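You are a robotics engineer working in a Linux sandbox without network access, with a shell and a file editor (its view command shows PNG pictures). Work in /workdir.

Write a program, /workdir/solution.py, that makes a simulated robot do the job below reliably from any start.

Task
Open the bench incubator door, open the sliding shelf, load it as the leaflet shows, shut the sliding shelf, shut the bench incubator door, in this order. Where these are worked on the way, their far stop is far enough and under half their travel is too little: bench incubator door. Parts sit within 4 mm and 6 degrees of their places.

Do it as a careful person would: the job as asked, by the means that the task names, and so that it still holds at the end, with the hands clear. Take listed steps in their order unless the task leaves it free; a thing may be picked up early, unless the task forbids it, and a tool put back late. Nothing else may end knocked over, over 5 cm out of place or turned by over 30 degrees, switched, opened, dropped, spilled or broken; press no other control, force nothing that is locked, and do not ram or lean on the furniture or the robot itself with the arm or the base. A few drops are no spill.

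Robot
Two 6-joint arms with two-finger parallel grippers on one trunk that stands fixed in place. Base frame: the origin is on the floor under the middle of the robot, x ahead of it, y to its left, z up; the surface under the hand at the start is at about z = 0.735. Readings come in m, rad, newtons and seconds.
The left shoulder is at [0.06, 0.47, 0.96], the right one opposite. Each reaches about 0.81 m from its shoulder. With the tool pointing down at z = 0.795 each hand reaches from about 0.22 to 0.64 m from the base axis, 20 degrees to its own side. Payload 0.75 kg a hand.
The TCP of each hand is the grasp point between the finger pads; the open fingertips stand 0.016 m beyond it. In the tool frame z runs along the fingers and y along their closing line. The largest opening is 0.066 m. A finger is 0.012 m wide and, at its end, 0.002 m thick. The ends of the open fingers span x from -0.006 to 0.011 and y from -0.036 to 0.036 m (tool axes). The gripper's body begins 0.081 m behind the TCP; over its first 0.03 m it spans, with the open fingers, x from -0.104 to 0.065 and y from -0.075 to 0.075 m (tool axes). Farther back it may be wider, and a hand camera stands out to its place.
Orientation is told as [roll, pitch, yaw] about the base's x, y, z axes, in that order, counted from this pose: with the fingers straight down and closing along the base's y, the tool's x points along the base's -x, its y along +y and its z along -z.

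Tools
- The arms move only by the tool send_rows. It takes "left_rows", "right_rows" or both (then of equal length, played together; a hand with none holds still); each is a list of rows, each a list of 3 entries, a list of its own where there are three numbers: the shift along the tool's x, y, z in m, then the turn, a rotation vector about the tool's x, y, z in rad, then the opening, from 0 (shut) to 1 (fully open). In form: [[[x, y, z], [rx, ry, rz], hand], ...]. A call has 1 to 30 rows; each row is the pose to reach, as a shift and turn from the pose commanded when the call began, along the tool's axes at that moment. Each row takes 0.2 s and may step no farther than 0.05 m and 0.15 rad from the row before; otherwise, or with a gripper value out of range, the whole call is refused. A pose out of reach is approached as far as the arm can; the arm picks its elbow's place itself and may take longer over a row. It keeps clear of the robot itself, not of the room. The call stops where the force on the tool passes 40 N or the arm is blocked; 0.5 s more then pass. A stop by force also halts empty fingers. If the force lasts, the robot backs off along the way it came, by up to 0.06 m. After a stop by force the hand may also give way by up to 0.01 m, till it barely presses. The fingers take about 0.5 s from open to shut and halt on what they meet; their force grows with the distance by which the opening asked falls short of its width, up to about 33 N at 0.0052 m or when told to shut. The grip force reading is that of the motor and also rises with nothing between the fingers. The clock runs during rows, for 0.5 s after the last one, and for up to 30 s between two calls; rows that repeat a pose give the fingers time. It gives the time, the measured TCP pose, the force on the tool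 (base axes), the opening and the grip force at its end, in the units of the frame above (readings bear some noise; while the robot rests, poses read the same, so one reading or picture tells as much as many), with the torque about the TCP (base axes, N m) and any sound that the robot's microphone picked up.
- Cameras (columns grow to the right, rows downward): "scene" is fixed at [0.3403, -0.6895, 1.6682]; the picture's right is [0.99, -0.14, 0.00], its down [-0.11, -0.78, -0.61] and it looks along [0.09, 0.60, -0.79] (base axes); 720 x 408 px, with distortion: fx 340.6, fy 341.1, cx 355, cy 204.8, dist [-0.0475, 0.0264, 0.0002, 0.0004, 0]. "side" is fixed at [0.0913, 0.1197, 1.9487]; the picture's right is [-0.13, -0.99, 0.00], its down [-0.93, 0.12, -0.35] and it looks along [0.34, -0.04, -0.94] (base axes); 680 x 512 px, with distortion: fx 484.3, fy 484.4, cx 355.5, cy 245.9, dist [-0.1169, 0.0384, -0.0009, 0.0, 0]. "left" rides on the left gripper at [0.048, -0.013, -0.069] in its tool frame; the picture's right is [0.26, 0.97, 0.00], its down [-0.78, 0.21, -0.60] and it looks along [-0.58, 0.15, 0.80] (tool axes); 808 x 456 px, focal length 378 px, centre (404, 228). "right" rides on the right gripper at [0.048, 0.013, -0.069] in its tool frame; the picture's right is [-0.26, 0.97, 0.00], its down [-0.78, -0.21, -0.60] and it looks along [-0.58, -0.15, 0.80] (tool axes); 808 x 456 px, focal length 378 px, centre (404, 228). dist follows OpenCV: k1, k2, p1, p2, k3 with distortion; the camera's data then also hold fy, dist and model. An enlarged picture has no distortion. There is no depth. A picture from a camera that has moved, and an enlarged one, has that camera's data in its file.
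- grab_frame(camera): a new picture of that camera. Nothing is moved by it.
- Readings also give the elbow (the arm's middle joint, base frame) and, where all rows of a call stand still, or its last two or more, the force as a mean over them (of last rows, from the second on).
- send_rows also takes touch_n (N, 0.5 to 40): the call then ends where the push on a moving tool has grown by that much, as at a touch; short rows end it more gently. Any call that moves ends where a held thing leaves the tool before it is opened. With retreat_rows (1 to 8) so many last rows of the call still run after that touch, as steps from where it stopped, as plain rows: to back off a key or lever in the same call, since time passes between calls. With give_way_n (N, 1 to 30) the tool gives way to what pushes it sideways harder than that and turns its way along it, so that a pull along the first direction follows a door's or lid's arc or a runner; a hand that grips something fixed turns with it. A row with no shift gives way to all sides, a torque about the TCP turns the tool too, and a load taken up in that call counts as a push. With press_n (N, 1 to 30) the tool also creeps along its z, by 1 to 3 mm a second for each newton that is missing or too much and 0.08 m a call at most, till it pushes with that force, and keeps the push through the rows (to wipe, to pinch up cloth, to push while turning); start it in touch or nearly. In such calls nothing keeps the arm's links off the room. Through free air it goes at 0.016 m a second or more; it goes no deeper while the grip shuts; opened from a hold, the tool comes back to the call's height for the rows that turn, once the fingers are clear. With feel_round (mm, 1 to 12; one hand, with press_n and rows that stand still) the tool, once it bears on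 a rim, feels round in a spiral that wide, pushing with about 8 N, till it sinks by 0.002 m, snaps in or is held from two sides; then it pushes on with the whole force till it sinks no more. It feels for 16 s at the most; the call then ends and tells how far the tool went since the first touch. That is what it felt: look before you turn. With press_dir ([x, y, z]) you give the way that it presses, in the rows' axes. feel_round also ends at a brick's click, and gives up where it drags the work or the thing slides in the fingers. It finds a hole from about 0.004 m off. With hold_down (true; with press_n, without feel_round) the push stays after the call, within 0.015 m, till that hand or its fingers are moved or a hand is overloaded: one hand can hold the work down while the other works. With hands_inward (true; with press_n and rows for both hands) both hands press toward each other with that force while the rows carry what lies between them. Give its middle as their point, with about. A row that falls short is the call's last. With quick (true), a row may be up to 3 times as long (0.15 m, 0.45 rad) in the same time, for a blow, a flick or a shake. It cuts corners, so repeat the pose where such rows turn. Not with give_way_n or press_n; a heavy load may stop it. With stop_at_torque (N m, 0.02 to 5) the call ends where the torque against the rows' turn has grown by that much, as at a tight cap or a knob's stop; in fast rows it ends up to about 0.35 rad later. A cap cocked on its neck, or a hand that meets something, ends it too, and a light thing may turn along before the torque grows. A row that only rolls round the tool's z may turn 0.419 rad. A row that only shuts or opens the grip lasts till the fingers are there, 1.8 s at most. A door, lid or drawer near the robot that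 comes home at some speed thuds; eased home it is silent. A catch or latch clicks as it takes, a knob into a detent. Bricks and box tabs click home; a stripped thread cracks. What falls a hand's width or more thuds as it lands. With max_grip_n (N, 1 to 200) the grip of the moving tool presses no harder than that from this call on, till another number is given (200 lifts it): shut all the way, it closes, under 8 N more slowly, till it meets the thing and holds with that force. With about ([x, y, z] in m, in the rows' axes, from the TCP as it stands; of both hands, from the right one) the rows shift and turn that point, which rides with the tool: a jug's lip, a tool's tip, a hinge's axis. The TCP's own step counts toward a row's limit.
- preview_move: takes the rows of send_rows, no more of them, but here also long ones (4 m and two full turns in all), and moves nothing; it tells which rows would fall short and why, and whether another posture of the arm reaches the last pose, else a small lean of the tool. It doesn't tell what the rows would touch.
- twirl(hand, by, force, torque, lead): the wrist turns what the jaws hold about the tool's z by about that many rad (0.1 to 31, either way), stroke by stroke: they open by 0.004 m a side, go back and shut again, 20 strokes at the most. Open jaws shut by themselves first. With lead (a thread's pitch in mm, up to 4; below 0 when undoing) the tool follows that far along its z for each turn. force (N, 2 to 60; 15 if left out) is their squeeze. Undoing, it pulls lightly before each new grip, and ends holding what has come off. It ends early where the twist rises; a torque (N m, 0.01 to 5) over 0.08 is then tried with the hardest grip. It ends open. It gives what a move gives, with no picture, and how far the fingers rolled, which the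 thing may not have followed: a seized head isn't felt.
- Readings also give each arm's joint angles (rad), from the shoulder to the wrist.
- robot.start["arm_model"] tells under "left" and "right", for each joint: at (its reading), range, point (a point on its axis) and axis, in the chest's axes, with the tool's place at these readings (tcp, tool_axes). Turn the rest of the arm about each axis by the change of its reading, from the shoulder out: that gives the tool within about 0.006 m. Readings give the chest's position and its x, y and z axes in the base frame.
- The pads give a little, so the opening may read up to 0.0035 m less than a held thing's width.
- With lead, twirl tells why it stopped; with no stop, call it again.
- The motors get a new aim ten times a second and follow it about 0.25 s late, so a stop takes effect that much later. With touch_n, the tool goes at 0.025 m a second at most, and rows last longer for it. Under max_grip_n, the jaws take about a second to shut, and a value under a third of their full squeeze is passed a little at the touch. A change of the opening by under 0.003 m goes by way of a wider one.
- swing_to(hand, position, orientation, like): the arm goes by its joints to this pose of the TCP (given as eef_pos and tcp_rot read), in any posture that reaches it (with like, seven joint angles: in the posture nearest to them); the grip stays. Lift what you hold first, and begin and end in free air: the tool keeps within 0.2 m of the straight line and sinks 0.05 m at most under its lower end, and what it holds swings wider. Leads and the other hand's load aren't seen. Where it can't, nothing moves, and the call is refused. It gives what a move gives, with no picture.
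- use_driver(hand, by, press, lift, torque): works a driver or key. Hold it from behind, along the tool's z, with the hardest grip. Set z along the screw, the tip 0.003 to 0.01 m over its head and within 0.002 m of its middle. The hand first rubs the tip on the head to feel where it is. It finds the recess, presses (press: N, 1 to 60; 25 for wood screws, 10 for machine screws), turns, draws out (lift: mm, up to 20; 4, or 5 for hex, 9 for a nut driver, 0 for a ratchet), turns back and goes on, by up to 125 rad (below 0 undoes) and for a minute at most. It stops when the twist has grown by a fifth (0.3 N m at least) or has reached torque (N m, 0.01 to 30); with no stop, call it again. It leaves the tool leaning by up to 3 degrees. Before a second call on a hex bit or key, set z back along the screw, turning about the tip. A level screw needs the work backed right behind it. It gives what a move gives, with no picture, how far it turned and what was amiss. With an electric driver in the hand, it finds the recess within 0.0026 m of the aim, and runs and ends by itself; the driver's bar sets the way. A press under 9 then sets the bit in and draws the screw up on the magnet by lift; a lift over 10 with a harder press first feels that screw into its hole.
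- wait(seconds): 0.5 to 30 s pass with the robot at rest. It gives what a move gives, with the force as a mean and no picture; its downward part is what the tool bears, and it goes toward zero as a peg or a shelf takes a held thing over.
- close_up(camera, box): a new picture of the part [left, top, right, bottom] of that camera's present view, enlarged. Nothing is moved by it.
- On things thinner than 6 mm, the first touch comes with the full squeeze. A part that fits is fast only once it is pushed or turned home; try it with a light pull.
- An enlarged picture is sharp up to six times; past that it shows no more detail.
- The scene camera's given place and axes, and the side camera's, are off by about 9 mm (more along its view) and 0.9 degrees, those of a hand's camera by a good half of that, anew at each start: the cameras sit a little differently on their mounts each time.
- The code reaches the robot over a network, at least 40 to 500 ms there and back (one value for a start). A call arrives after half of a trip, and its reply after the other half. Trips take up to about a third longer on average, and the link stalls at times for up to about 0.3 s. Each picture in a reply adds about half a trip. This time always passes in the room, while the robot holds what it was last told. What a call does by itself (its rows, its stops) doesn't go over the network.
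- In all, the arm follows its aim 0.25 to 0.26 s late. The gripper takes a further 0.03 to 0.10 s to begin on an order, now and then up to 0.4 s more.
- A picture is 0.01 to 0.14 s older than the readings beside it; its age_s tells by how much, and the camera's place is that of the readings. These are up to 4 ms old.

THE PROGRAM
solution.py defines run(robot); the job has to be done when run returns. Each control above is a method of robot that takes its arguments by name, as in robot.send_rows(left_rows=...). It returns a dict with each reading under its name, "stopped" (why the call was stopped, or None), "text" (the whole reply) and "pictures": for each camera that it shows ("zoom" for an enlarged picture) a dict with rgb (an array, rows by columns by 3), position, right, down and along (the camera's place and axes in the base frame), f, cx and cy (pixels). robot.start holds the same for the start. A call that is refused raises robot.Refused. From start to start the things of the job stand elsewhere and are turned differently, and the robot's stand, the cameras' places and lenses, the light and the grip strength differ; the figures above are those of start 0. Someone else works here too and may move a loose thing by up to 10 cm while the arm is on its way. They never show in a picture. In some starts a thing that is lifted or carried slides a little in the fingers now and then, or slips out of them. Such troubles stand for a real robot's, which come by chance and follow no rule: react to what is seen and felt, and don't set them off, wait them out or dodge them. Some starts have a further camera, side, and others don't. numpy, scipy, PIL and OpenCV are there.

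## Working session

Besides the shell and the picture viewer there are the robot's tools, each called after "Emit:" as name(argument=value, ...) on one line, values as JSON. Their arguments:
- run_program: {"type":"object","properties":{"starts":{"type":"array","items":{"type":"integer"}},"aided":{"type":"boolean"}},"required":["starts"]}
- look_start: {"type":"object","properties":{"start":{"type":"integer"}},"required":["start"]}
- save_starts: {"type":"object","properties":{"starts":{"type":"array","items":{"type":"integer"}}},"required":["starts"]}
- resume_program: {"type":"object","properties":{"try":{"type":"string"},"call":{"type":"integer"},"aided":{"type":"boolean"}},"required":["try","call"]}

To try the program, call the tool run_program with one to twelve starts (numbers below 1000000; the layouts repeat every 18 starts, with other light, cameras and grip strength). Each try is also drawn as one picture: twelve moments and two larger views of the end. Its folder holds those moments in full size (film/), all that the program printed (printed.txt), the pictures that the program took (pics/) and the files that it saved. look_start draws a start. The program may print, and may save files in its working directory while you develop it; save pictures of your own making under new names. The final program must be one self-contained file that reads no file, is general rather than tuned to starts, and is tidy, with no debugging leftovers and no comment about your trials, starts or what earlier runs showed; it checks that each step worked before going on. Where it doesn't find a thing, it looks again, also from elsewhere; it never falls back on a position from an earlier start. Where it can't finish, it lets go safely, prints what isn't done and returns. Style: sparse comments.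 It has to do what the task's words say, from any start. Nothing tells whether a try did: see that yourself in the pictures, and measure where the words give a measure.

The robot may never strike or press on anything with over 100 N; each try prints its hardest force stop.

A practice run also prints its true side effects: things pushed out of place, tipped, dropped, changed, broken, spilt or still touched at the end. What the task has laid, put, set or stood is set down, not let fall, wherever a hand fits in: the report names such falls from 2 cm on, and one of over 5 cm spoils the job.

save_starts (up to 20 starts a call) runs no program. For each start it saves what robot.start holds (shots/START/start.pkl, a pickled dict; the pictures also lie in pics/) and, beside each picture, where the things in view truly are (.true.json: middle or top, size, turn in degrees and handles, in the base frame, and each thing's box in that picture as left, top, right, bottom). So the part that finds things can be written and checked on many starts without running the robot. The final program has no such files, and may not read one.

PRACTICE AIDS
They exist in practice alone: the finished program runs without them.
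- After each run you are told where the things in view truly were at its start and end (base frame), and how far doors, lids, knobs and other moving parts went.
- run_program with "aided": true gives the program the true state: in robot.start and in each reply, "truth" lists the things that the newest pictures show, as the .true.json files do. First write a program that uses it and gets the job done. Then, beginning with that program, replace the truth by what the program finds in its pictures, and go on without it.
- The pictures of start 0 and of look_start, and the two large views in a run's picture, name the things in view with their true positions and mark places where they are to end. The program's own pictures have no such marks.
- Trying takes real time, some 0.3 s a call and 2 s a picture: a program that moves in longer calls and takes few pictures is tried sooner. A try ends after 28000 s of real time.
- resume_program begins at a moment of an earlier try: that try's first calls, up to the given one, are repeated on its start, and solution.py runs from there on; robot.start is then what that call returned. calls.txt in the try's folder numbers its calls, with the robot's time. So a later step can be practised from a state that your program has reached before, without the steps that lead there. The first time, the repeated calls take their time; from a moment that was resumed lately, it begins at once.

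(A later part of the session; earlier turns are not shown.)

```bash
cd /workdir; ./lg 029_start206 | grep -v 'reach\|door \[' | cut -c1-220 | sed -n 1,200p
```

```text
[1] ==== STEP 0 looking over the bench t 1.1 cpu 1
[80] fingers left 0.96 [0.4 -0.2 0.7 -0. -0. -0.7]
[80] fingers right 0.95 [-0.1 -0.4 0.8 0.2 0.3 -4.]
[80] cabinet 1164 0.5056 -0.0088 0.7253 1776 [507.6 -0.4 733.8] 0.0027
[80] found pan [(0.53, 0.64), (0.4, 0.27)]
[80] found carrier [(0.66, 0.69), (0.33, 0.31)]
[80] found logger [(0.59, 0.63), (0.34, 0.15)]
[80] found dish [(0.61, 0.8), (0.61, 0.77), (0.57, 0.73), (0.51, 0.71), (0.35, 0.18)]
[80] found orange flask [(0.7, 0.78), (0.71, 0.78), (0.7, 0.75), (0.32, 0.11)]
[80] found blue flask [(0.73, 0.77), (0.7, 0.77), (0.71, 0.76), (0.33, 0.12)]
[80] cabinet 1164 0.5062 -0.0087 0.7217 1776 [507.3 -0.3 734.2] -0.0108
[80] found pan [(0.54, 0.64), (0.4, 0.27)]
[80] found carrier [(0.67, 0.7), (0.34, 0.31)]
[80] found logger [(0.6, 0.62), (0.34, 0.15)]
[80] found dish [(0.6, 0.81), (0.6, 0.77), (0.57, 0.74), (0.51, 0.72), (0.35, 0.18)]
[80] found orange flask [(0.7, 0.78), (0.71, 0.77), (0.7, 0.75), (0.32, 0.11)]
[80] found blue flask [(0.73, 0.76), (0.72, 0.76), (0.7, 0.76), (0.34, 0.12)]
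[81] ==== STEP 1 making room for the door t 179.2 cpu 39
[81] MOVE dish left 46 (38.5, 0, 10, 0.0, 0, 0.0, 0.0) [381.4 36.3] (([415., 500.]), 0.0)
[84] fit dish 1 0.84 96 [-0.2 0.4 -0.8 0. 0. -0.] off [-0.1, 0.9, -1.1] 0.0deg tilt0
[88] fit dish 1 0.74 100 [-0.1 0.2 -0.2 -0. -0. 0.] off [-0.2, 1.2, -0.2] 0.0deg tilt0
[88] fit dish 2 0.74 196 [-0. 0.2 -0.1 -0. 0. 0.] off [-0.1, 1.1, -0.1] 0.0deg tilt0
[90] gripped dish 0.0371 0.0385
[92] load dish 0.42 86 [0.1 0.1 0.1 0.1 -0.8 -0.] 0.0371 [0.1, 0.8, 0.7] 0.0deg tilt0
[98] load dish 0.65 86 [0.2 0.1 -0.1 0. 1. -0.] 0.0371 [1.0, 0.3, -0.5] 0.0deg tilt1
[100] down -0.5334
[103] MOVE dish left 60 (38.5, 0, 11, -0.45, 0, 0.0, 0.0) [311.6 -125.9] (([355., 500.]), 0.0)
[108] fit dish 1 0.78 94 [-0.4 0.9 -0.4 0. 0. -0.] off [-0.1, 0.2, -0.7] 0.0deg tilt0
[110] fit dish 1 0.77 97 [-0.3 -0.6 -0.1 0. 0. -0.] off [-0.4, -0.4, -0.1] 0.0deg tilt0
[110] fit dish 2 0.61 192 [-0.5 -0.1 0.4 0. 0. -0.] off [-0.6, 0.1, 0.4] 0.0deg tilt0
[113] gripped dish 0.0374 0.0385
[115] load dish 0.63 90 [0.2 0.4 0.4 0.6 6.5 -0.] 0.0374 [-0.8, 0.5, 0.4] 0.0deg tilt1
[121] load dish 0.57 87 [-0.1 -0. -0. 0. 3. 0.] 0.0374 [1.4, 0.1, -1.1] 0.0deg tilt0
[123] down -0.321
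[126] MOVE dish left 50 (38.5, 0, 11, 0.3, 0, 0.0, 0.0) [312.5 -49.1] (([435., 550.]), 0.0)
[131] fit dish 1 0.83 96 [-0.3 0.6 -0.5 0. 0. -0.] off [-0.1, 0.8, -0.7] 0.0deg tilt0
[135] fit dish 1 0.76 94 [-0.5 0.2 -0.4 -0. -0. 0.] off [-0.6, 1.0, -0.4] 0.0deg tilt0
[135] fit dish 2 0.73 190 [-0.3 0.2 0.1 -0. -0. 0.] off [-0.4, 1.0, 0.1] 0.0deg tilt0
[140] gripped dish 0.0374 0.0385
[142] load dish 0.58 84 [-0.2 0.1 0.3 0.2 7.2 0.] 0.0374 [-0.8, 0.8, -0.3] 0.0deg tilt0
[147] load dish 0.55 87 [-0.2 0. 0.4 0. -6.1 0.] 0.0374 [1.3, 0.7, -1.1] 0.0deg tilt0
[149] down -0.5696
[153] ==== STEP 2 opening the door t 354.8 cpu 71
[165] see door 0.84 74 [49.1 49.] [49.2, 0.0]
[183] see door 0.82 74 [79.9 80.] [80.0, 0.0, 7.0]
[184] ==== STEP 3 making room for the shelf t 415.5 cpu 72
[185] ==== STEP 4 opening the shelf t 418.0 cpu 73
[192] shelf 0.193 0.1922 [8. -17.3 -8.1]
[193] shelf 0.198 0.1969 [7.3 -16.3 -8.4]
[194] shelf 0.202 0.2014 [7.2 -16.5 -8.2]
[205] shelf 3 0.51 1713 [-1.1 1.2 -0.5] [-0.9 1.2 -0.5] [80.0, 0.2016]
[206] ==== STEP 5 loading part 1 (pan) t 466.1 cpu 74
[206] MOVE pan right 41 (50, 0, 12, 0.0, 0, 0.0, 0.0) [478.2 -319.9] (([265., -25.]), 1.57)
[210] fit pan 1 0.86 106 [0. -0.3 1.1 0. 0. 0.5] off [-0.1, -0.8, 0.9] -0.3deg tilt0
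[213] fit pan 1 0.79 76 [0.5 0. -0.8 0. -0. 0.9] off [0.4, -0.8, -0.8] -0.3deg tilt0
[213] fit pan 2 0.71 182 [0. -0. -0.2 0. 0. -0.2] off [-0.1, -0.8, -0.2] -0.3deg tilt0
[215] gripped pan 0.0494 0.05
[217] load pan 0.84 75 [1.2 -0.5 -0.9 0.4 0.7 2.7] 0.0494 [1.8, -0.6, -1.0] -0.1deg tilt0
[223] load pan 0.67 74 [-0.3 0.6 -4.4 0. -4.6 1.2] 0.0494 [0.0, 0.4, -1.6] 0.1deg tilt1
[225] down 0.1644
[228] MOVE pan left 9 (50, 0, 12, 0.0, 0, 0.0, 0.0) [266.7 -24.2] (([411.7, 90.]), 1.57)
[232] fit pan 1 0.78 108 [0.5 2. 2. 0. 0. -6.3] off [-0.1, 2.0, 1.8] -0.4deg tilt0
[235] fit pan 1 0.86 80 [-0.6 -0.5 -0.4 -0. -0. 0.8] off [-0.7, 1.6, -0.4] -0.4deg tilt0
[235] fit pan 2 0.68 188 [-0.5 -0.9 -0. -0. 0. 1.3] off [-0.6, 1.1, -0.0] -0.4deg tilt0
[237] gripped pan 0.0495 0.05
[239] load pan 0.81 79 [0.4 0.6 -0.4 0.4 6.8 0.5] 0.0495 [-0.1, 2.2, -0.7] -0.3deg tilt0
[241] REPLY ['stopped in row 9 (left hand): the held thing left the tool; the commanded pose is now the measured one']
[241] !!!! RETRY the left arm was stopped: stopped in row 9 (left hand): the held thing left the tool; the commanded pose is now the measured one
[256] shelf 3 0.49 1754 [0.3 0.1 -0.4] [-0.8 1.4 -0.4] [80.0, 0.2014]
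[266] SEEK pan [228.4 -33.3] 4 [(([235.8, -32.7, 735.3]), 0.92, 416, '[-0.5, 1.6, 0.3] 0.3deg tilt0'), (([228.8, -84.1, 735.4]), 0.36, 342, '[-7.5, -49.8, 0.4] 0.2deg tilt0'), (([230.1, -30.9, 750.7]), 0.36, 425, '[-6.2,
[266] UNCOVER pan [623.7418996866164, 1938.2407185849825, 623.7418996866164]
[266] MOVE carrier right 72 (6, 0, 20, -0.25, 0, 1.6, 0.0) [286. -263.7] (([415., -300.]), 1.18)
[270] fit carrier 1 0.89 144 [0.1 -0.5 -0.5 0. 0. -0.6] off [-0.2, -0.9, -0.2] 0.2deg tilt0
[272] fit carrier 1 0.65 56 [-0.4 0.5 1. 0. 0. 0.1] off [-0.6, -0.4, 1.0] 0.2deg tilt0
[272] fit carrier 2 0.75 200 [0. -0. 0.3 0. 0. -0.1] off [-0.2, -0.9, 0.3] 0.2deg tilt0
[277] gripped carrier 0.0052 0.006
[279] load carrier 0.54 51 [-1. 0.1 0.9 0.4 -6.8 -0.3] 0.0052 [0.0, 0.1, 1.3] 0.7deg tilt1
[285] load carrier 0.59 52 [0. -0.1 0.1 -0.4 8.1 -0.1] 0.0052 [0.9, -0.5, 1.2] -0.3deg tilt0
[287] down 0.8099
[290] UNCOVER pan [623.7418996866164, 1938.2407185849825, 623.7418996866164]
[290] MOVE orange flask left 66 (50, -10, 20, 0.0, 1, 0.0, 0.0) [332.5 235.4] (([315., 575.]), 1.57)
[293] fit orange flask 1 0.81 169 [-0.1 0.2 0. 0. 0. 0.7] off [-0.5, 0.5, 0.1] -0.0deg tilt0
[296] fit orange flask 1 0.67 175 [0.6 0.2 -0.1 -0. -0. -0.2] off [0.1, 0.6, -0.1] -0.0deg tilt0
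[296] fit orange flask 2 0.65 340 [0.4 0. -0.5 0. 0. 0.1] off [-0.1, 0.5, -0.5] -0.0deg tilt0
[298] gripped orange flask 0.0488 0.05
[300] load orange flask 0.65 169 [0.5 -0.1 -0.1 -0.1 1. 0.6] 0.0488 [1.0, 1.5, 0.0] -0.3deg tilt0
[304] load orange flask 0.64 181 [-0.1 -0. 0. -0.1 1.3 0.7] 0.0488 [1.4, 0.7, -0.6] -0.0deg tilt0
[306] down -0.1719
[309] UNCOVER pan [623.7418996866164, 1938.2407185849825, 623.7418996866164]
[309] MOVE carrier right 72 (6, 0, 20, 0.0, 0, 1.6, 0.0) [418.3 -299.3] (([535., -300.]), 1.18)
[313] fit carrier 1 0.8 144 [-0.1 0.2 0.6 0. -0. 0.5] off [0.9, -0.7, 0.7] -0.4deg tilt0
[316] fit carrier 1 0.01 57 [-1.3 -2.6 0.5 -0. 0. 24.] off [50.5, 79.7, 0.5] 1.0deg tilt0
[319] MISSES? carrier 0.01 144 [0.1 -0. 0.2] [51.9, 82.3, 0.0] -0.4deg tilt0
[319] fit carrier 1 0.03 144 [-9.6 6.2 0.4 -0. 0. -103.4] off [42.0, 88.6, 0.4] -6.3deg tilt0
[321] fit carrier 1 0.03 110 [-9.6 7.1 -0.4 0. 0. -85.1] off [42.1, 89.4, -0.4] -5.3deg tilt0
[323] fit carrier 1 0.05 136 [-10.4 -4.4 -0. 0. 0. -170.2] off [41.7, 77.9, -0.0] -10.2deg tilt0
[323] !!!! RETRY the carrier is not where it was
[334] shelf 3 0.47 1768 [0.4 -0.2 -0.3] [-0.9 1.2 -0.3] [79.9, 0.2009]
[343] SEEK carrier [418.2 -299.] 4 [(([366.6, -381.7, 734.9]), 0.74, 506, '[0.3, -0.4, -0.1] -0.4deg tilt0'), (([367.7, -381. , 743.3]), 0.4, 506, '[1.3, -1.3, 8.2] -0.8deg tilt0')]
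[343] UNCOVER pan [623.7418996866164, 1938.2407185849825, 623.7418996866164]
[343] MOVE orange flask left 52 (50, 0, 14, 0.0, 0, 0.0, 0.0) [454.4 224.2] (([315., 225.]), 3.14)
[346] fit orange flask 1 0.75 165 [0.3 -0.1 -0.2 0. -0. 0.] off [-0.1, 0.2, -0.1] -0.3deg tilt0
[349] fit orange flask 1 0.79 115 [0.1 -0.1 -0.5 0. 0. -1.6] off [-0.1, 0.2, -0.5] -0.4deg tilt0
[349] fit orange flask 2 0.76 280 [0. -0.1 -0.4 0. 0. -0.6] off [-0.1, 0.2, -0.4] -0.3deg tilt0
[351] gripped orange flask 0.0492 0.05
[353] load orange flask 0.8 126 [-0.1 0.2 -0.6 -2.9 -0.3 3.4] 0.0492 [0.8, 0.7, -0.1] 0.1deg tilt0
[359] load orange flask 0.82 126 [-0.1 0. 0.1 -0.1 -1.3 0.1] 0.0492 [1.0, 1.3, 0.1] 0.1deg tilt0
[361] down 0.0746
[364] UNCOVER pan [623.7418996866164, 1938.2407185849825, 623.7418996866164]
[364] MOVE orange flask left 59 (50, 0, 14, 0.0, 1, 0.0, 0.0) [314.7 226.] (([455., 225.]), 0.0)
[367] fit orange flask 1 0.77 167 [0.2 0.9 0.5 -0. -0. 2.] off [-0.0, 1.3, 0.5] 0.2deg tilt0
[370] fit orange flask 1 0.61 187 [-0.2 -0.3 0.1 0. 0. 0.3] off [-0.2, 0.9, 0.1] 0.2deg tilt0
[370] fit orange flask 2 0.66 348 [-0.1 -0.2 -0. -0. 0. -0.] off [-0.2, 1.0, -0.0] 0.2deg tilt0
[372] gripped orange flask 0.0489 0.05
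[374] load orange flask 0.57 169 [0.1 -0.1 0. 0.1 -8.3 -1.4] 0.0489 [0.3, 1.0, 0.1] 0.4deg tilt0
[378] load orange flask 0.6 171 [-0.1 -0.1 -0.1 0.2 0.8 -0.9] 0.0489 [0.5, 0.1, -0.1] 0.1deg tilt0
[380] down -0.262
[383] UNCOVER pan [623.7418996866164, 1938.2407185849825, 623.7418996866164]
[383] MOVE orange flask left 52 (50, 0, 14, 0.0, 1, 0.0, 0.0) [456. 226.5] (([315., 225.]), 3.14)
[386] fit orange flask 1 0.79 175 [-0.1 1. -0.3 -0. 0. -3.2] off [-0.0, 0.8, -0.3] -0.2deg tilt0
[388] fit orange flask 1 0.67 181 [0.6 0.1 -0.5 -0. -0. 1.9] off [0.6, 1.0, -0.5] -0.1deg tilt0
[388] fit orange flask 2 0.63 342 [0.3 0.1 -1.1 -0. 0. 0.8] off [0.3, 0.9, -1.1] -0.2deg tilt0
[390] gripped orange flask 0.049 0.05
[392] load orange flask 0.59 136 [-0.5 -0.1 -0.1 0.6 4.5 6.6] 0.049 [0.2, 0.5, -0.4] -0.3deg tilt0
[397] load orange flask 0.59 169 [0.1 0. 0. -0.1 -5.9 1.1] 0.049 [0.3, 1.0, 0.2] -0.4deg tilt0
[399] down 0.2398
[402] UNCOVER pan [623.7418996866164, 1938.2407185849825, 623.7418996866164]
[402] MOVE orange flask left 59 (50, 0, 14, 0.0, 1, 0.0, 0.0) [314.4 224.2] (([455., 225.]), 0.0)
[405] fit orange flask 1 0.81 164 [0.6 0.7 0.4 0. 0. 0.4] off [0.1, 1.1, 0.4] 0.1deg tilt0
[407] fit orange flask 1 0.61 187 [-0.3 -0.3 0.1 0. 0. 0.5] off [-0.1, 0.8, 0.1] 0.2deg tilt0
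[407] fit orange flask 2 0.65 348 [-0.2 -0.2 -0.2 0. 0. -0.3] off [-0.0, 0.9, -0.2] 0.1deg tilt0
[409] gripped orange flask 0.0488 0.05
[411] load orange flask 0.57 159 [0.1 -0.1 0. 0.1 -6.2 1.2] 0.0488 [0.3, 1.0, -0.4] -0.5deg tilt0
[415] load orange flask 0.6 161 [-0.1 -0.1 -0. 0.2 -0.4 0.8] 0.0488 [0.6, 0.8, -0.3] 0.0deg tilt0
[417] down -0.3417
[420] UNCOVER pan [623.7418996866164, 1938.2407185849825, 623.7418996866164]
[420] MOVE orange flask left 52 (50, 0, 14, 0.0, 0, 0.0, 0.0) [455.9 226.1] (([315., 225.]), 3.14)
[423] fit orange flask 1 0.79 173 [-0.6 1.2 -0.1 -0. 0. 1.1] off [0.5, 0.7, 0.1] -0.0deg tilt0
[428] fit orange flask 1 0.79 115 [0.1 -0.4 -0.3 0. 0. -1.3] off [0.6, 0.3, -0.3] -0.1deg tilt0
[428] fit orange flask 2 0.72 280 [0.1 -0.2 -0.3 -0. 0. -2.5] off [0.6, 0.5, -0.3] -0.2deg tilt0
[430] gripped orange flask 0.0489 0.05
[432] load orange flask 0.79 117 [-0.5 0.1 -0.4 -0.1 2.1 0.3] 0.0489 [0.0, 0.0, -0.7] -0.2deg tilt0
[438] MISSES? blue flask 0.31 63 [0. -0.1 0.1] [-0.1, 0.4, -0.0] -0.2deg tilt0
[438] load orange flask 0.82 118 [-0.1 0. 0.1 0. -0.7 0.1] 0.0489 [0.3, 1.1, -0.1] -0.3deg tilt0
[440] down 0.0265
[443] UNCOVER pan [623.7418996866164, 1938.2407185849825, 623.7418996866164]
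[443] MOVE orange flask left 59 (50, 0, 14, 0.0, 1, 0.0, 0.0) [314.4 223.8] (([455., 225.]), 0.0)
[446] fit orange flask 1 0.79 171 [0.4 1.1 0.6 -0. -0. 3.2] off [0.9, 1.2, 0.6] -0.2deg tilt0
[449] fit orange flask 1 0.62 185 [-0.3 -0.3 0. 0. 0. 0.1] off [0.7, 0.9, 0.0] -0.2deg tilt0
[449] fit orange flask 2 0.65 348 [-0.2 -0.2 -0.1 0. 0. 0.1] off [0.7, 1.0, -0.1] -0.2deg tilt0
[451] gripped orange flask 0.0488 0.05
[453] load orange flask 0.6 171 [0.2 -0.1 0.1 0.1 -5.2 -0.9] 0.0488 [-0.5, 1.0, -0.4] 0.0deg tilt0
[457] load orange flask 0.62 171 [-0.1 -0.1 -0.1 0.1 -0.1 -0.6] 0.0488 [0.3, 0.3, -0.2] 0.1deg tilt0
[459] down 0.1024
[462] UNCOVER pan [623.7418996866164, 1938.2407185849825, 623.7418996866164]
[462] MOVE orange flask left 52 (50, 0, 14, 0.0, 0, 0.0, 0.0) [455.5 226.7] (([315., 225.]), 3.14)
[465] fit orange flask 1 0.79 175 [-0.1 0.5 0.1 -0. 0. -0.7] off [0.6, 0.5, 0.1] -0.1deg tilt0
[469] fit orange flask 1 0.8 114 [0.1 -0. -0.3 0. 0. -1.3] off [0.6, 0.5, -0.3] -0.2deg tilt0
[469] fit orange flask 2 0.8 279 [0.1 -0. -0.2 -0. 0. -1.5] off [0.6, 0.5, -0.2] -0.2deg tilt0
[471] gripped orange flask 0.0488 0.05
[473] load orange flask 0.77 117 [-0.2 0.1 -0.5 -0.4 0.1 0.6] 0.0488 [0.6, 0.9, -0.1] -0.1deg tilt0
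[479] MISSES? blue flask 0.3 66 [0. -0.1 0.1] [-0.1, 0.4, -0.0] -0.2deg tilt0
[479] load orange flask 0.79 117 [-0. 0. 0.1 -0.2 -0.7 0.4] 0.0488 [0.0, 1.5, 0.2] -0.3deg tilt0
[481] down 0.1195
[484] UNCOVER pan [623.7418996866164, 1938.2407185849825, 623.7418996866164]
[484] MOVE orange flask left 59 (50, 0, 14, 0.0, 1, 0.0, 0.0) [313.8 224.4] (([455., 225.]), 0.0)
[487] fit orange flask 1 0.77 178 [0.8 1. 0.4 -0. -0. 1.5] off [0.7, 0.6, 0.4] -0.3deg tilt0
[490] fit orange flask 1 0.61 187 [-0.6 -0.3 0.1 0. 0. 0.1] off [0.1, 0.3, 0.1] -0.3deg tilt0
[490] fit orange flask 2 0.65 344 [-0.4 -0.2 -0.3 0. 0. -0.2] off [0.2, 0.4, -0.3] -0.3deg tilt0
[492] gripped orange flask 0.049 0.05
[494] load orange flask 0.62 159 [0.5 -0.1 0.1 0.9 -7.1 8.9] 0.049 [0.5, 0.9, 0.5] -0.3deg tilt0
[498] load orange flask 0.41 164 [1.6 -0.2 -7.3 1. -126.9 -6.3] 0.049 [2.7, -0.1, 0.9] -0.1deg tilt4
[501] down 1.7893
[504] UNCOVER pan [623.7418996866164, 1938.2407185849825, 623.7418996866164]
[504] MOVE orange flask left 52 (50, 0, 14, 0.0, 1, 0.0, 0.0) [457.6 224.] (([315., 225.]), 3.14)
[508] fit orange flask 1 0.8 166 [-1.4 1.2 -0.3 -0. 0. 0.] off [0.4, 0.5, -0.2] 0.1deg tilt0
[510] fit orange flask 1 0.66 179 [0.2 0. -0.4 -0. -0. 1.1] off [0.6, 0.5, -0.4] 0.1deg tilt0
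[510] fit orange flask 2 0.72 344 [0.1 0. -0.6 -0. 0. 0.4] off [0.5, 0.5, -0.6] 0.1deg tilt0
[512] gripped orange flask 0.049 0.05
[514] load orange flask 0.62 160 [0.2 -0.1 -0.4 0.2 -0.5 -0.8] 0.049 [1.1, 1.1, -0.3] 0.2deg tilt0
[519] load orange flask 0.61 176 [-0. 0. 0. -0. 0.6 -0.3] 0.049 [0.2, 0.5, 0.4] -0.3deg tilt0
[521] down 0.3768
[524] UNCOVER pan [623.7418996866164, 1938.2407185849825, 623.7418996866164]
[524] MOVE orange flask left 59 (50, 0, 14, 0.0, 1, 0.0, 0.0) [314.5 224.7] (([455., 225.]), 0.0)
[527] fit orange flask 1 0.81 165 [0.6 0.3 0.2 0. 0. -1.5] off [0.3, 0.2, 0.2] -0.5deg tilt0
[529] fit orange flask 1 0.61 185 [-0.4 -0.1 0.2 0. 0. 0.5] off [-0.1, 0.1, 0.2] -0.5deg tilt0
[529] fit orange flask 2 0.66 346 [-0.2 -0. -0.3 0. 0. -0.1] off [0.1, 0.2, -0.3] -0.5deg tilt0
[531] gripped orange flask 0.0491 0.05
[533] load orange flask 0.63 157 [0.5 -0.1 0.1 0.4 -7.6 10.3] 0.0491 [0.3, 0.9, -0.1] 0.0deg tilt0
[537] load orange flask 0.63 161 [-0.1 -0.1 -0. 0.1 0.2 0.3] 0.0491 [0.7, 0.6, -0.6] 0.3deg tilt0
[539] down -0.1213
[547] ==== STEP 6 END t 1169.3 cpu 161
[547] cpu 161.4552 MB 240
```

```bash
cd /workdir && ./lg 029_start207 | grep -v 'reach\|door \[' | cut -c1-230 | awk '/STEP 18/{f=1} f' | head -70; ./lg 029_start207 | grep 'CHECK\|check \|RETRY\|STEP' | cut -c1-200 | head -80
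```

```text
[891] ==== STEP 18 checking the dishes t 2011.4 cpu 189
[895] shelf 2 0.46 331 [0.4 0. -0.8] [0.1 0.7 -0.8] [79.2, 0.1884]
[895] check 0.81 200 [-3.6 0.8 -0.5 -2.6 14.2 -0.]
[895] CHECK [0.9, 0.4, 0.3] 0.0deg tilt0 seat [5.2, 1.8, -0.0] 0.0deg tilt0 err [-4.3 -1.4 0.3] 0.5999 False
[899] shelf 4 0.36 736 [0. 0. -0.5] [0.2 0.7 -0.5] [79.2, 0.1884]
[899] check 0.64 384 [0.1 -0.3 -0.8 -0.6 -2. 0.]
[899] CHECK [1.1, 0.0, 0.0] 0.0deg tilt0 seat [5.2, 1.8, -0.0] 0.0deg tilt0 err [-4.2 -1.8 0.] 0.3056 False
[899] MOVE dish left 572 (38.5, 0, 11, 0.3, 0, 0.0, 0.0) [458.4 160.9] None
[899] !!!! RETRY there is no way to move the dish
[907] shelf 3 0.38 854 [-0.2 -0.1 -0.6] [-0.1 0.7 -0.6] [79.2, 0.1884]
[911] shelf 2 0.41 326 [0.2 0. -0.1] [0.2 0.7 -0.1] [79.2, 0.1884]
[911] check 0.65 196 [-0.1 -0. 0.1 0.1 3. -0.]
[911] CHECK [1.3, -0.1, 0.2] 0.0deg tilt0 seat [5.5, 1.7, -0.0] 0.0deg tilt0 err [-4.2 -1.8 0.2] 0.5145 False
[916] shelf 4 0.38 591 [-0.2 -0. -0.1] [-0. 0.7 -0.1] [79.2, 0.1884]
[916] check 0.63 396 [0.1 -0. -0.7 0.4 -3.8 0.]
[916] CHECK [1.2, -0.1, -0.3] 0.0deg tilt0 seat [5.3, 1.7, -0.0] 0.0deg tilt0 err [-4.2 -1.8 -0.3] -0.1079 False
[916] MOVE dish left 573 (38.5, 0, 11, 0.3, 0, 0.0, 0.0) [458.5 160.7] None
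[916] !!!! RETRY there is no way to move the dish
[925] shelf 3 0.41 824 [-0.1 0.1 -1.] [-0.2 0.8 -1.] [79.1, 0.1884]
[929] shelf 2 0.34 494 [0.4 0. -0.2] [0.2 0.8 -0.2] [79.1, 0.1884]
[929] check 0.61 196 [0.1 -0.2 -0.6 -3.5 -6.6 -0.]
[929] CHECK [1.3, -0.2, -0.8] 0.0deg tilt0 seat [5.3, 1.8, -0.0] 0.0deg tilt0 err [-4.1 -2. -0.8] -0.5961 False
[933] shelf 4 0.34 648 [0. 0. -0.4] [0.2 0.8 -0.4] [79.1, 0.1884]
[933] check 0.66 396 [-0.1 0. 0.3 -3.5 9.8 -0.]
[933] CHECK [1.2, -0.1, -0.1] 0.0deg tilt0 seat [5.3, 1.8, -0.0] 0.0deg tilt0 err [-4.1 -2. -0.1] 0.2526 False
[933] MOVE dish left 573 (38.5, 0, 11, 0.3, 0, 0.0, 0.0) [458.5 160.7] None
[933] !!!! RETRY there is no way to move the dish
[941] shelf 3 0.41 841 [-0.5 0.1 -0.7] [-0.3 0.9 -0.7] [79.1, 0.1884]
[946] shelf 2 0.3 239 [-0.5 -0. -0.1] [-0.9 0.9 -0.1] [79.1, 0.1883]
[946] check 0.76 190 [0.3 -0.2 -0. 22.8 13.8 0.]
[946] CHECK [0.7, -0.4, -0.0] 0.0deg tilt0 seat [4.5, 1.9, -0.0] 0.0deg tilt0 err [-3.7 -2.3 -0.] 0.6396 False
[951] shelf 4 0.32 397 [-0. -0. -0.1] [-0.9 0.9 -0.1] [79.1, 0.1883]
[951] check 0.75 388 [0.1 0. -0.1 -14.2 -4.5 0.]
[951] CHECK [0.8, -0.3, -0.0] 0.0deg tilt0 seat [4.5, 1.9, -0.0] 0.0deg tilt0 err [-3.7 -2.2 -0.] 0.4683 False
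[951] MOVE dish left 568 (38.5, 0, 11, 0.3, 0, 0.0, 0.0) [458.1 160.6] None
[951] !!!! RETRY there is no way to move the dish
[959] shelf 3 0.42 771 [0.7 0.1 -0.5] [-0.2 1. -0.5] [79.1, 0.1883]
[965] shelf 2 0.32 324 [0.2 0. -0.3] [0. 1. -0.3] [79.1, 0.1883]
[965] check 0.72 198 [-0.9 0.3 0.3 11.3 9.4 0.]
[965] CHECK [1.0, 0.0, 0.6] 0.0deg tilt0 seat [5.5, 2.0, -0.0] 0.0deg tilt0 err [-4.5 -2. 0.6] 1.3446 False
[972] shelf 4 0.31 682 [-0. -0. -0.8] [-0.1 1. -0.8] [79.1, 0.1882]
[972] check 0.63 395 [0.2 -0.3 -1.1 -11. -16.3 0.]
[972] CHECK [1.0, -0.2, 0.3] 0.0deg tilt0 seat [5.5, 2.0, -0.0] 0.0deg tilt0 err [-4.4 -2.2 0.3] 0.6463 False
[972] MOVE dish left 575 (38.5, 0, 11, 0.3, 0, 0.0, 0.0) [458.3 160.7] None
[972] !!!! RETRY there is no way to move the dish
[981] shelf 3 0.38 852 [0.1 -0.3 -0.6] [0. 0.7 -0.6] [79.1, 0.1882]
[985] shelf 2 0.4 382 [0.5 0. -0.3] [0.5 0.7 -0.3] [79.1, 0.1882]
[985] check 0.68 196 [-0. 0.4 -0.8 -2.2 -6.4 -0.]
[985] CHECK [1.5, -0.1, -0.2] 0.0deg tilt0 seat [6.1, 1.7, -0.0] 0.0deg tilt0 err [-4.5 -1.8 -0.2] 0.0103 False
[990] shelf 4 0.35 741 [-0.5 -0. 0.] [0. 0.7 0.] [79.1, 0.1882]
[990] check 0.67 394 [0.3 0. -0.2 -2. -0.5 0.]
[990] CHECK [1.4, -0.0, -0.4] 0.0deg tilt0 seat [5.6, 1.7, -0.0] 0.0deg tilt0 err [-4.2 -1.7 -0.4] -0.1873 False
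[990] MOVE dish left 575 (38.5, 0, 11, 0.3, 0, 0.0, 0.0) [458.7 160.8] None
[990] !!!! RETRY there is no way to move the dish
[998] shelf 3 0.42 858 [0. -0.1 -0.4] [0.1 0.6 -0.4] [79.1, 0.1882]
[1002] shelf 2 0.37 326 [0.1 0. -0.3] [0.2 0.6 -0.3] [79.1, 0.1882]
[1002] check 0.64 196 [0.2 -0.2 -0.2 1. -1.7 -0.]
[1002] CHECK [1.6, -0.3, -0.4] 0.0deg tilt0 seat [5.7, 1.6, -0.0] 0.0deg tilt0 err [-4. -1.9 -0.4] -0.1602 False
[1007] shelf 4 0.36 537 [-0.2 -0. -0.4] [-0.1 0.6 -0.4] [79.1, 0.1881]
[1007] check 0.62 393 [-0.1 0. -0.2 -3. 5.1 -0.]
[1007] CHECK [1.4, -0.3, -0.2] 0.0deg tilt0 seat [5.5, 1.6, -0.0] 0.0deg tilt0 err [-4.1 -1.9 -0.2] 0.121 False
[1007] MOVE dish left 574 (38.5, 0, 11, 0.3, 0, 0.0, 0.0) [458.7 160.6] None
[1007] !!!! RETRY there is no way to move the dish
[1011] ==== STEP 19 END t 2300.4 cpu 204
[1011] cpu 203.718 MB 242
[1] ==== STEP 0 looking over the bench t 1.2 cpu 1
[81] ==== STEP 1 making room for the door t 206.8 cpu 41
[123] ==== STEP 2 opening the door t 305.8 cpu 56
[151] ==== STEP 3 making room for the shelf t 372.0 cpu 57
[152] ==== STEP 4 opening the shelf t 374.8 cpu 58
[173] ==== STEP 5 loading part 1 (pan) t 429.3 cpu 59
[266] check 0.72 216 [-0.4 -0. 0. -1.3 8.8 -6.4]
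[266] CHECK [0.1, -0.6, 0.9] -0.2deg tilt0 seat [0.8, -1.2, -0.0] -0.0deg tilt0 err [0.6 0.7 0.9] 1.6983 False
[267] ==== STEP 6 loading part 2 (logger) t 615.6 cpu 68
[343] check 0.64 337 [1.7 1. -1.8 20. -1.1 -3.6]
[343] CHECK [1.8, -0.5, -1.0] -0.1deg tilt0 seat [0.8, 1.4, -0.0] -0.0deg tilt0 err [-1.9 -1. -1.] -0.8819 False
[344] ==== STEP 7 loading part 3 (carrier) t 796.4 cpu 83
[383] check 0.68 286 [-0.2 -0. -2. -27.2 12.9 -0.7]
[383] CHECK [1.5, 0.6, 0.8] -0.2deg tilt0 seat [-0.0, 1.5, -0.0] -0.0deg tilt0 err [1.4 -0.9 0.8] 1.8286 False
[384] ==== STEP 8 loading part 4 (dish) t 876.8 cpu 86
[410] check 0.62 196 [1.3 1. -1.9 15.7 -7.7 0.]
[410] CHECK [1.8, -0.6, -0.6] 0.0deg tilt0 seat [2.5, 1.5, -0.0] 0.0deg tilt0 err [-0.8 -2.2 -0.6] -0.2936 False
[411] ==== STEP 9 loading part 5 (dish) t 926.8 cpu 90
[457] !!!! RETRY the hand has no room to set the dish down as it is held
[502] !!!! RETRY the hand has no room to set the dish down as it is held
[560] check 0.78 200 [-0.1 -0.2 -0. -8.2 -11.8 -0.]
[560] CHECK [0.8, 0.1, 0.2] 0.0deg tilt0 seat [1.3, 0.3, -0.0] 0.0deg tilt0 err [-0.5 -0.2 0.2] 0.4192 False
[561] ==== STEP 10 loading part 6 (dish) t 1264.8 cpu 119
[619] check 0.65 196 [0.1 0.5 -0.5 32.3 1. 0.]
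[619] CHECK [1.2, 0.3, -0.3] 0.0deg tilt0 seat [1.4, 0.6, -0.0] 0.0deg tilt0 err [-0.2 -0.3 -0.3] -0.0151 False
[620] ==== STEP 11 loading part 7 (dish) t 1409.9 cpu 136
[677] check 0.72 196 [0.2 -1.4 -0.5 -7.2 -38.7 -0.]
[677] CHECK [1.6, -0.4, 0.1] 0.0deg tilt0 seat [3.7, 1.1, -0.0] 0.0deg tilt0 err [-2.1 -1.5 0.1] 0.364 False
[678] ==== STEP 12 loading part 8 (orange flask) t 1547.6 cpu 147
[715] check 0.77 285 [0.5 -1. -0.3 -12.9 -6.2 2.]
[715] CHECK [0.7, -0.4, 0.3] -0.0deg tilt0 seat [1.7, -1.0, 0.0] -0.0deg tilt0 err [-0.9 0.5 0.3] 0.4627 False
[716] ==== STEP 13 loading part 9 (orange flask) t 1625.8 cpu 151
[753] check 0.64 345 [0.2 0.3 -0.4 -7.5 2.9 0.6]
[753] CHECK [0.7, 0.1, 0.4] -0.1deg tilt0 seat [-0.1, 0.0, 0.0] -0.0deg tilt0 err [0.8 0.1 0.5] 0.7884 False
[754] ==== STEP 14 loading part 10 (orange flask) t 1702.5 cpu 156
[781] check 0.72 345 [0.1 -0.5 -0.4 -22.2 -0.7 6.7]
[781] CHECK [0.5, 1.0, 0.9] 0.2deg tilt0 seat [1.0, 1.0, 0.0] -0.0deg tilt0 err [-0.5 -0.1 0.9] 1.0132 False
[782] ==== STEP 15 loading part 11 (blue flask) t 1762.1 cpu 161
[820] check 0.67 304 [-2.5 0.4 0.3 10.2 -4.5 13.8]
[820] CHECK [0.8, -0.1, 0.7] 0.2deg tilt0 seat [0.6, -0.3, 0.0] -1.0deg tilt0 err [0.1 -0.2 0.6] 1.013 False
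[821] ==== STEP 16 loading part 12 (blue flask) t 1855.7 cpu 174
[859] check 0.63 282 [-0.6 -0.3 0.5 -0.1 0.4 -5.4]
[859] CHECK [0.4, 0.7, 1.0] -0.1deg tilt0 seat [-0.5, 0.7, 0.0] -0.0deg tilt0 err [0.9 0. 1.] 1.0548 False
[860] ==== STEP 17 loading part 13 (blue flask) t 1950.1 cpu 184
[890] check 0.7 321 [0.1 -0.7 0. -38. -1.6 1.7]
[890] CHECK [0.4, 0.5, 0.8] 0.0deg tilt0 seat [0.5, 0.7, 0.0] -0.0deg tilt0 err [-0.2 -0.2 0.8] 0.8784 False
[891] ==== STEP 18 checking the dishes t 2011.4 cpu 189
[895] check 0.81 200 [-3.6 0.8 -0.5 -2.6 14.2 -0.]
[895] CHECK [0.9, 0.4, 0.3] 0.0deg tilt0 seat [5.2, 1.8, -0.0] 0.0deg tilt0 err [-4.3 -1.4 0.3] 0.5999 False
[899] check 0.64 384 [0.1 -0.3 -0.8 -0.6 -2. 0.]
[899] CHECK [1.1, 0.0, 0.0] 0.0deg tilt0 seat [5.2, 1.8, -0.0] 0.0deg tilt0 err [-4.2 -1.8 0.] 0.3056 False
[899] !!!! RETRY there is no way to move the dish
[911] check 0.65 196 [-0.1 -0. 0.1 0.1 3. -0.]
[911] CHECK [1.3, -0.1, 0.2] 0.0deg tilt0 seat [5.5, 1.7, -0.0] 0.0deg tilt0 err [-4.2 -1.8 0.2] 0.5145 False
[916] check 0.63 396 [0.1 -0. -0.7 0.4 -3.8 0.]
[916] CHECK [1.2, -0.1, -0.3] 0.0deg tilt0 seat [5.3, 1.7, -0.0] 0.0deg tilt0 err [-4.2 -1.8 -0.3] -0.1079 False
[916] !!!! RETRY there is no way to move the dish
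[929] check 0.61 196 [0.1 -0.2 -0.6 -3.5 -6.6 -0.]
[929] CHECK [1.3, -0.2, -0.8] 0.0deg tilt0 seat [5.3, 1.8, -0.0] 0.0deg tilt0 err [-4.1 -2. -0.8] -0.5961 False
[933] check 0.66 396 [-0.1 0. 0.3 -3.5 9.8 -0.]
[933] CHECK [1.2, -0.1, -0.1] 0.0deg tilt0 seat [5.3, 1.8, -0.0] 0.0deg tilt0 err [-4.1 -2. -0.1] 0.2526 False
[933] !!!! RETRY there is no way to move the dish
[946] check 0.76 190 [0.3 -0.2 -0. 22.8 13.8 0.]
[946] CHECK [0.7, -0.4, -0.0] 0.0deg tilt0 seat [4.5, 1.9, -0.0] 0.0deg tilt0 err [-3.7 -2.3 -0.] 0.6396 False
[951] check 0.75 388 [0.1 0. -0.1 -14.2 -4.5 0.]
[951] CHECK [0.8, -0.3, -0.0] 0.0deg tilt0 seat [4.5, 1.9, -0.0] 0.0deg tilt0 err [-3.7 -2.2 -0.] 0.4683 False
[951] !!!! RETRY there is no way to move the dish
[965] check 0.72 198 [-0.9 0.3 0.3 11.3 9.4 0.]
[965] CHECK [1.0, 0.0, 0.6] 0.0deg tilt0 seat [5.5, 2.0, -0.0] 0.0deg tilt0 err [-4.5 -2. 0.6] 1.3446 False
[972] check 0.63 395 [0.2 -0.3 -1.1 -11. -16.3 0.]
[972] CHECK [1.0, -0.2, 0.3] 0.0deg tilt0 seat [5.5, 2.0, -0.0] 0.0deg tilt0 err [-4.4 -2.2 0.3] 0.6463 False
[972] !!!! RETRY there is no way to move the dish
[985] check 0.68 196 [-0. 0.4 -0.8 -2.2 -6.4 -0.]
[985] CHECK [1.5, -0.1, -0.2] 0.0deg tilt0 seat [6.1, 1.7, -0.0] 0.0deg tilt0 err [-4.5 -1.8 -0.2] 0.0103 False
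[990] check 0.67 394 [0.3 0. -0.2 -2. -0.5 0.]
[990] CHECK [1.4, -0.0, -0.4] 0.0deg tilt0 seat [5.6, 1.7, -0.0] 0.0deg tilt0 err [-4.2 -1.7 -0.4] -0.1873 False
[990] !!!! RETRY there is no way to move the dish
[1002] check 0.64 196 [0.2 -0.2 -0.2 1. -1.7 -0.]
[1002] CHECK [1.6, -0.3, -0.4] 0.0deg tilt0 seat [5.7, 1.6, -0.0] 0.0deg tilt0 err [-4. -1.9 -0.4] -0.1602 False
[1007] check 0.62 393 [-0.1 0. -0.2 -3. 5.1 -0.]
```

```bash
cd /workdir && cat src/e_scene.py
```

```text
# ---------------------------------------------------------------- what is on the bench

TABLE, TABLE_EDGE = 0.735, 0.2
TRAY_HEIGHT, DECK_HEIGHT = 0.024, 0.088
LIGHT, PINK, ORANGE, YELLOW = np.array([(0.6, 0.6, 0.6), (1.4, -1, -0.4), (1, 0, -1), (0.5, 0.5, -1)])
BLUE = -ORANGE


class Nest:
    """Four corner guides on the shelf, in mm."""

    def __init__(self, x, y, length, width, arm, height, tint):
        self.frame, self.height = flat(x / 1000, y / 1000), height / 1000
        shape = np.array([(0, 0), (0, -arm), (2.3, -arm), (2.3, 2.3), (-arm, 2.3), (-arm, 0)]) + [length / 2, width / 2]
        corners = [(shape * [i, j] + [x, y], i * j) for i in (1, -1) for j in (1, -1)]
        self.edges = tinted(tint, *[prism(corner[::way], 0, height) for corner, way in corners])
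        self.solid = join(*[block(*corner[[k, 3]].T, (0, height)) for corner, _ in corners for k in (1, 5)])


NESTS = {"pan": Nest(64.2, -52.6, 53, 133, 16, 7.5, -LIGHT), "logger": Nest(74.5, 89, 33, 53, 10, 7, -LIGHT),
         "carrier": Nest(-17.7, 89, 131, 89, 16, 6, -LIGHT), "orange": Nest(-20, -12.7, 75.3, 53.3, 10, 60.5, ORANGE),
         "blue": Nest(-20, -99, 75.3, 53.3, 10, 60.5, BLUE)}
WELLS = np.array([(42, 22.25, 6), (42, -22.25, 6), (-42, -22.25, 6), (-42, 22.25, 6)]) / 1000
WELL_DEPTH = 0.0032

SHELF = join(block((-90, 92), (-138, 138), (-4, 0)), *[nest.solid for nest in NESTS.values()])
SHELF_HANDLE = block((-115, -91), (27, 35), (0, 37))
SHELF_EDGES = np.concatenate([nest.edges for nest in NESTS.values()])

FRONT = pose(np.array([[0, 0, -1], [-1, 0, 0], [0, 1, 0]]))
CABINET = join(block((0, 245), (-164, 164), (204, 239)), block((0, 245), (-164, 164), (0, 79)),
               block((0, 245), (146, 164), (0, 239)), block((0, 245), (-164, -146), (0, 239)),
               block((225, 245), (-164, 164), (0, 239)), block((-10, 4), (-177, -163), (65, 207)))
CABINET_EDGES = moved(FRONT, tinted(-LIGHT, outline(rectangle(52, 16.2, 65.1, 224.1), 0.4),
                                    outline(rectangle(52, 16.2, 123.4, 224.1), 0.4),
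                                    outline(rectangle(322, 21.5, 0, 222), 0.4, 6)))
DOOR = block((-14, 1), (8.5, 335), (65, 206))
DOOR_HANDLE = block((-53, -14), (303, 317), (100, 192))
DOOR_EDGES = tinted(LIGHT, outline(rectangle(14.6, 326.2, -6.8, 171.6), 206.6, 4))

# The robot's platform and the table; then, in the incubator's frame, the wall and the leaflet's stand.
GROUND = join(block((-200, 182), (-900, 900), (0, 838)),
              block((1000 * TABLE_EDGE, 1000), (-900, 900), (0, 1000 * TABLE)))
ROOM = join(block((-600, 500), (640, 900), (0, 900)), block((10, 300), (195, 640), (0, 85)),
            block((70, 300), (195, 640), (0, 285)))


class Grasp:
    """A hold with the pads, bite above their tips, at (x, y, z) of a thing (mm).

    A held thing can slide, swing about the closing line and, by give, turn about the other two axes.
    """

    def __init__(self, width, x, z, pitch, flip=0, yaw=0.0, roll=0.0, y=0.0, bite=5, slack=14, cost=0.0,
                 give=(0.01, 0.01)):
        self.pads = flat(PAD, 0, TIP - bite / 1000) @ pose(DOWN @ about(2, flip * np.pi) @ about(1, -pitch))
        self.tool = pose(about(2, yaw) @ about(0, roll), np.array([x, y, z]) / 1000) @ inverse(self.pads)
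        self.play = np.array([0.006, 0.001, 0.006, give[0], 0.17, give[1]])
        self.width, self.ajar, self.wide = np.array([width, width + 4, width + slack]) / 1000
        self.cost = cost + 2 * pitch ** 2 + 2 * roll ** 2 + abs(x) / 20
        self.args = (width, x, round(z), float(pitch), flip, round(yaw, 1), roll)  # DEV

    def holds(self, gap):
        return max(self.width - 0.005, self.width / 2) < gap < self.width + 0.003

    def fit(self, kind, shot, held, blockers):
        """The fit of a thing that was held so. The more it would have given way, the better the fit must be."""
        pads = shot.tool @ self.pads

        def attempt(share, *change):
            guess = pads @ twist(self.play * [0, 0, *change, 0]) @ inverse(self.pads) @ held
            return kind.fit(guess, [shot], self.play * share, blockers, pads)

        fit, slid = attempt(0.25, 0, 0, 0), attempt(1, 0, 0, 0)
        if slid.support > fit.support + 0.06:
            fit = slid
        if fit.support > GOOD_FIT:
            return fit
        far = best_fit([attempt(1, 0, x, y) for x in (-3, 0, 3) for y in (-3, -1.5, 0, 1.5, 3)]
                       + [attempt(1, z, 0, 0) for z in (-1, -2, -3)])
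        return far if far.support > GOOD_FIT + 0.1 and far.count > 0.7 * fit.count else fit


class Kind:
    """A sort of thing. Its mark is the patch by which it is spotted: tint, outline and place (mm).

    Its lies are its frames on a level floor: upright, then as it may have fallen (quarter turns about z and y).
    """

    def __init__(self, name, tint, mark, mark_at, edges, solid, turns, grasps, raised=0.0, falls=(), sideways=None):
        self.name, self.tint, self.mark, self.mark_at = name, tint, mark, np.array(mark_at) / 1000
        self.edges, self.solid, self.grasps = np.concatenate(edges), join(*solid), grasps
        self.sideways = np.concatenate(sideways or edges)
        self.turns = flat(yaw=np.arange(turns) * 2 * np.pi / turns)
        self.round, self.raised, self.lies = turns > 2, raised, [flat()]
        for spin, tip in falls:
            rotation = about(1, tip * np.pi / 2) @ about(2, spin * np.pi / 2)
            corners = self.solid.reshape(-1, 3) @ rotation.T
            self.lies.append(pose(rotation, -np.r_[corners.mean(0)[:2], corners[:, 2].min()]))

    def edges_at(self, frame):
        return self.edges if abs(frame[2, 2]) > 0.5 else self.sideways

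    def lying(self, lie):
        """The sort of thing that this one looks like when it lies so."""
        other = copy.copy(self)
        other.edges = moved(lie, self.edges_at(lie))
        if abs(lie[2, 2]) < 0.5:
            size = np.ptp(carry(lie, self.solid), axis=(0, 1))
            other.mark, other.mark_at, other.round = rectangle(*1000 * size[:2]), 0.8 * size * UP, False
        return other

    def fit(self, guess, shots, spread, blockers, basis=None):
        """The best fit near a guess, whichever way round the thing's print lies."""
        turns = self.turns[:1] if self.round else self.turns
        blockers = blockers if self.round else join(blockers, carry(guess, self.solid[1:]))
        return best_fit(Fit(moved(half, self.edges_at(guess)), guess, shots, spread, blockers, basis) for half in turns)

    def fit_leaning(self, guess, shots, blockers):
        """The best fit near a guess, for a thing that may lean on something."""
        spread = [0.006, 0.006, 0.006, 0.12, 0.12, 0 if self.round else 0.1]
        fit = self.fit(guess, shots, spread, blockers)
        if fit.support > GOOD_FIT + 0.1:
            return fit
        leaning = best_fit(self.fit(guess @ twist(np.r_[0, 0, 0.006, tilt, 0]), shots, spread, blockers)
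                           for tilt in circle(0.22, count=8))
        return leaning if leaning.support > fit.support + 0.1 else fit


def flask(name, tint):
    cap = moved(pose(about(1, -np.pi / 2), (0, 0, 0.0147)), prism(circle(10.4, count=24), 43, 58.5, step=1.5))
    liquid = prism(rectangle(67.3, 44.1), 1.6, 6.4)
    grasps = [Grasp(50, x, z, pitch, flip, cost=z / 6 - 2)
              for x in (-10, 0, 8) for z in (14, 20) for pitch in LEANS for flip in (0, 1)]
    grasps += [Grasp(21, -51, 14.7, pitch, flip, roll=roll, bite=4.5, slack=8, cost=15 + 60 * flip, give=(0.12, 0.02))
               for pitch in (0, -0.2, -0.35, -0.45, -0.55, -0.7) for roll in (0, -0.3, -0.45, -0.55, -0.65)
               for flip in (0, 1)]
    return Kind(name + " flask", tint, rectangle(25.9, 39.8), (15, 0, 26.3),
                [tinted(tint, outline(rectangle(25.9, 39.8, 15), 26.3, 1.5), cap),
                 tinted(PINK, liquid[liquid[:, 0, 0] < -0.01])],
                [block((-36, 36), (-25, 25), (0, 26)), block((-59, -36), (-10.5, 10.5), (4, 25.5))],
                1, grasps, raised=TRAY_HEIGHT)


def wick():
    """The outline of the pan's white wick. Seen at a slant, its near side is bounded by the rim."""
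    own, rim = outline(rectangle(120.5, 41), 19.4), outline(rectangle(125, 45), 23.5)
    own[:, 3], own[:, 4, 0] = unit(2 * own[:, 3] - UP), True
    rim[:, 2] = rim[:, 3] = unit(2 * rim[:, 3] - UP)
    own[:, 4, 2] = rim[:, 4, 2] = True
    return tinted(LIGHT, own, rim)


LEANS = (-0.75, -0.5, -0.25, 0, 0.25, 0.5, 0.75)
STEEP = np.outer((1, -1), (0.65, 0.79, 0.92, 1.57, 2.22, 2.36, 2.49)).ravel()
FLASKS = {"orange": flask("orange", ORANGE), "blue": flask("blue", BLUE)}
LOGGER = Kind("logger", YELLOW + LIGHT / 3, rectangle(49, 29), (0, 0, 17),
              [tinted(YELLOW + LIGHT / 3, prism(rectangle(50, 30), 0, 20, 3.5, 1.5)),
               tinted(-YELLOW, outline(rectangle(38.2, 16.3, 0, 4.5), 20, 1.5))],
              [block((-25, 25), (-15, 15), (0, 20))], 2,
              [Grasp(width, 0, z, pitch, yaw=yaw, cost=z / 6 - 2 + 15 * (pitch > 0.6))
               for width, yaw in ((30, 0), (50, np.pi / 2)) for z in (12, 15) for pitch in LEANS + (-0.62, 0.62)]
              + [Grasp(width, 0, 10 + 2 * np.cos(pitch), pitch, yaw=yaw, cost=60)
                 for width, yaw in ((30, 0), (50, np.pi / 2)) for pitch in STEEP],
              falls=((1, 1), (3, 1), (0, 1), (2, 1), (0, 2)))
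PAN = Kind("pan", LIGHT / 2, rectangle(123, 43), (0, 0, 20), [wick()], [block((-65, 65), (-25, 25), (0, 24))], 2,
           [Grasp(50, x, 12, pitch) for x in (-30, 0, 30) for pitch in LEANS])
PAN_PINCH = Grasp(2.4, 64, 24.2, 0.52, 1, np.pi / 2, y=-12, give=(0.12, 0.1))
PAN_WAY = np.array([flat(-0.012, 0.089), flat(0.029, 0.1, 0, 0.3), flat(0.07, 0.06, 0, 0.38)]) @ flat(yaw=np.pi / 2)
CARRIER = Kind("carrier", -LIGHT / 2, rectangle(128, 86), (0, 0, 4),
               [tinted(-LIGHT, outline(rectangle(128, 86), 4))],
               [block((-64, 64), (-43, 43), (0, 4)), block((-3, 3), (-19, 19), (0, 34))], 2,
               [Grasp(6, 0, 20, pitch, yaw=np.pi / 2) for pitch in LEANS]
               + [Grasp(38, 0, 20, pitch, cost=25) for pitch in LEANS])
AGAR = outline(circle(16.9, count=60), 4.5)
DISH = Kind("dish", PINK + LIGHT / 3, circle(18.3), (0, 0, 7),
            [tinted(PINK, AGAR, moved(pose(DOWN, 0.0065 * UP), AGAR)), tinted(LIGHT, prism(circle(19.25), 4.5, 12))],
            [block((-19.3, 19.3), (-8, 8), (0, 12), flat(yaw=k * np.pi / 4)) for k in range(4)], 24,
            [Grasp(38.5, 0, 10 + 3 * abs(pitch), pitch) for pitch in (-0.45, -0.3, -0.15, 0, 0.15, 0.3, 0.45)]
            + [Grasp(38.5, 0, 6 + 6 * np.cos(pitch), pitch, cost=60) for pitch in STEEP], falls=((0, 1), (0, 2)),
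            sideways=[tinted(2 * PINK, prism(circle(16.7, count=60), 1, 4.5)), prism(circle(19.25), 4.5, 12)])
STOCK = {PAN: 1, CARRIER: 1, LOGGER: 1, DISH: 4, FLASKS["orange"]: 3, FLASKS["blue"]: 3}
```

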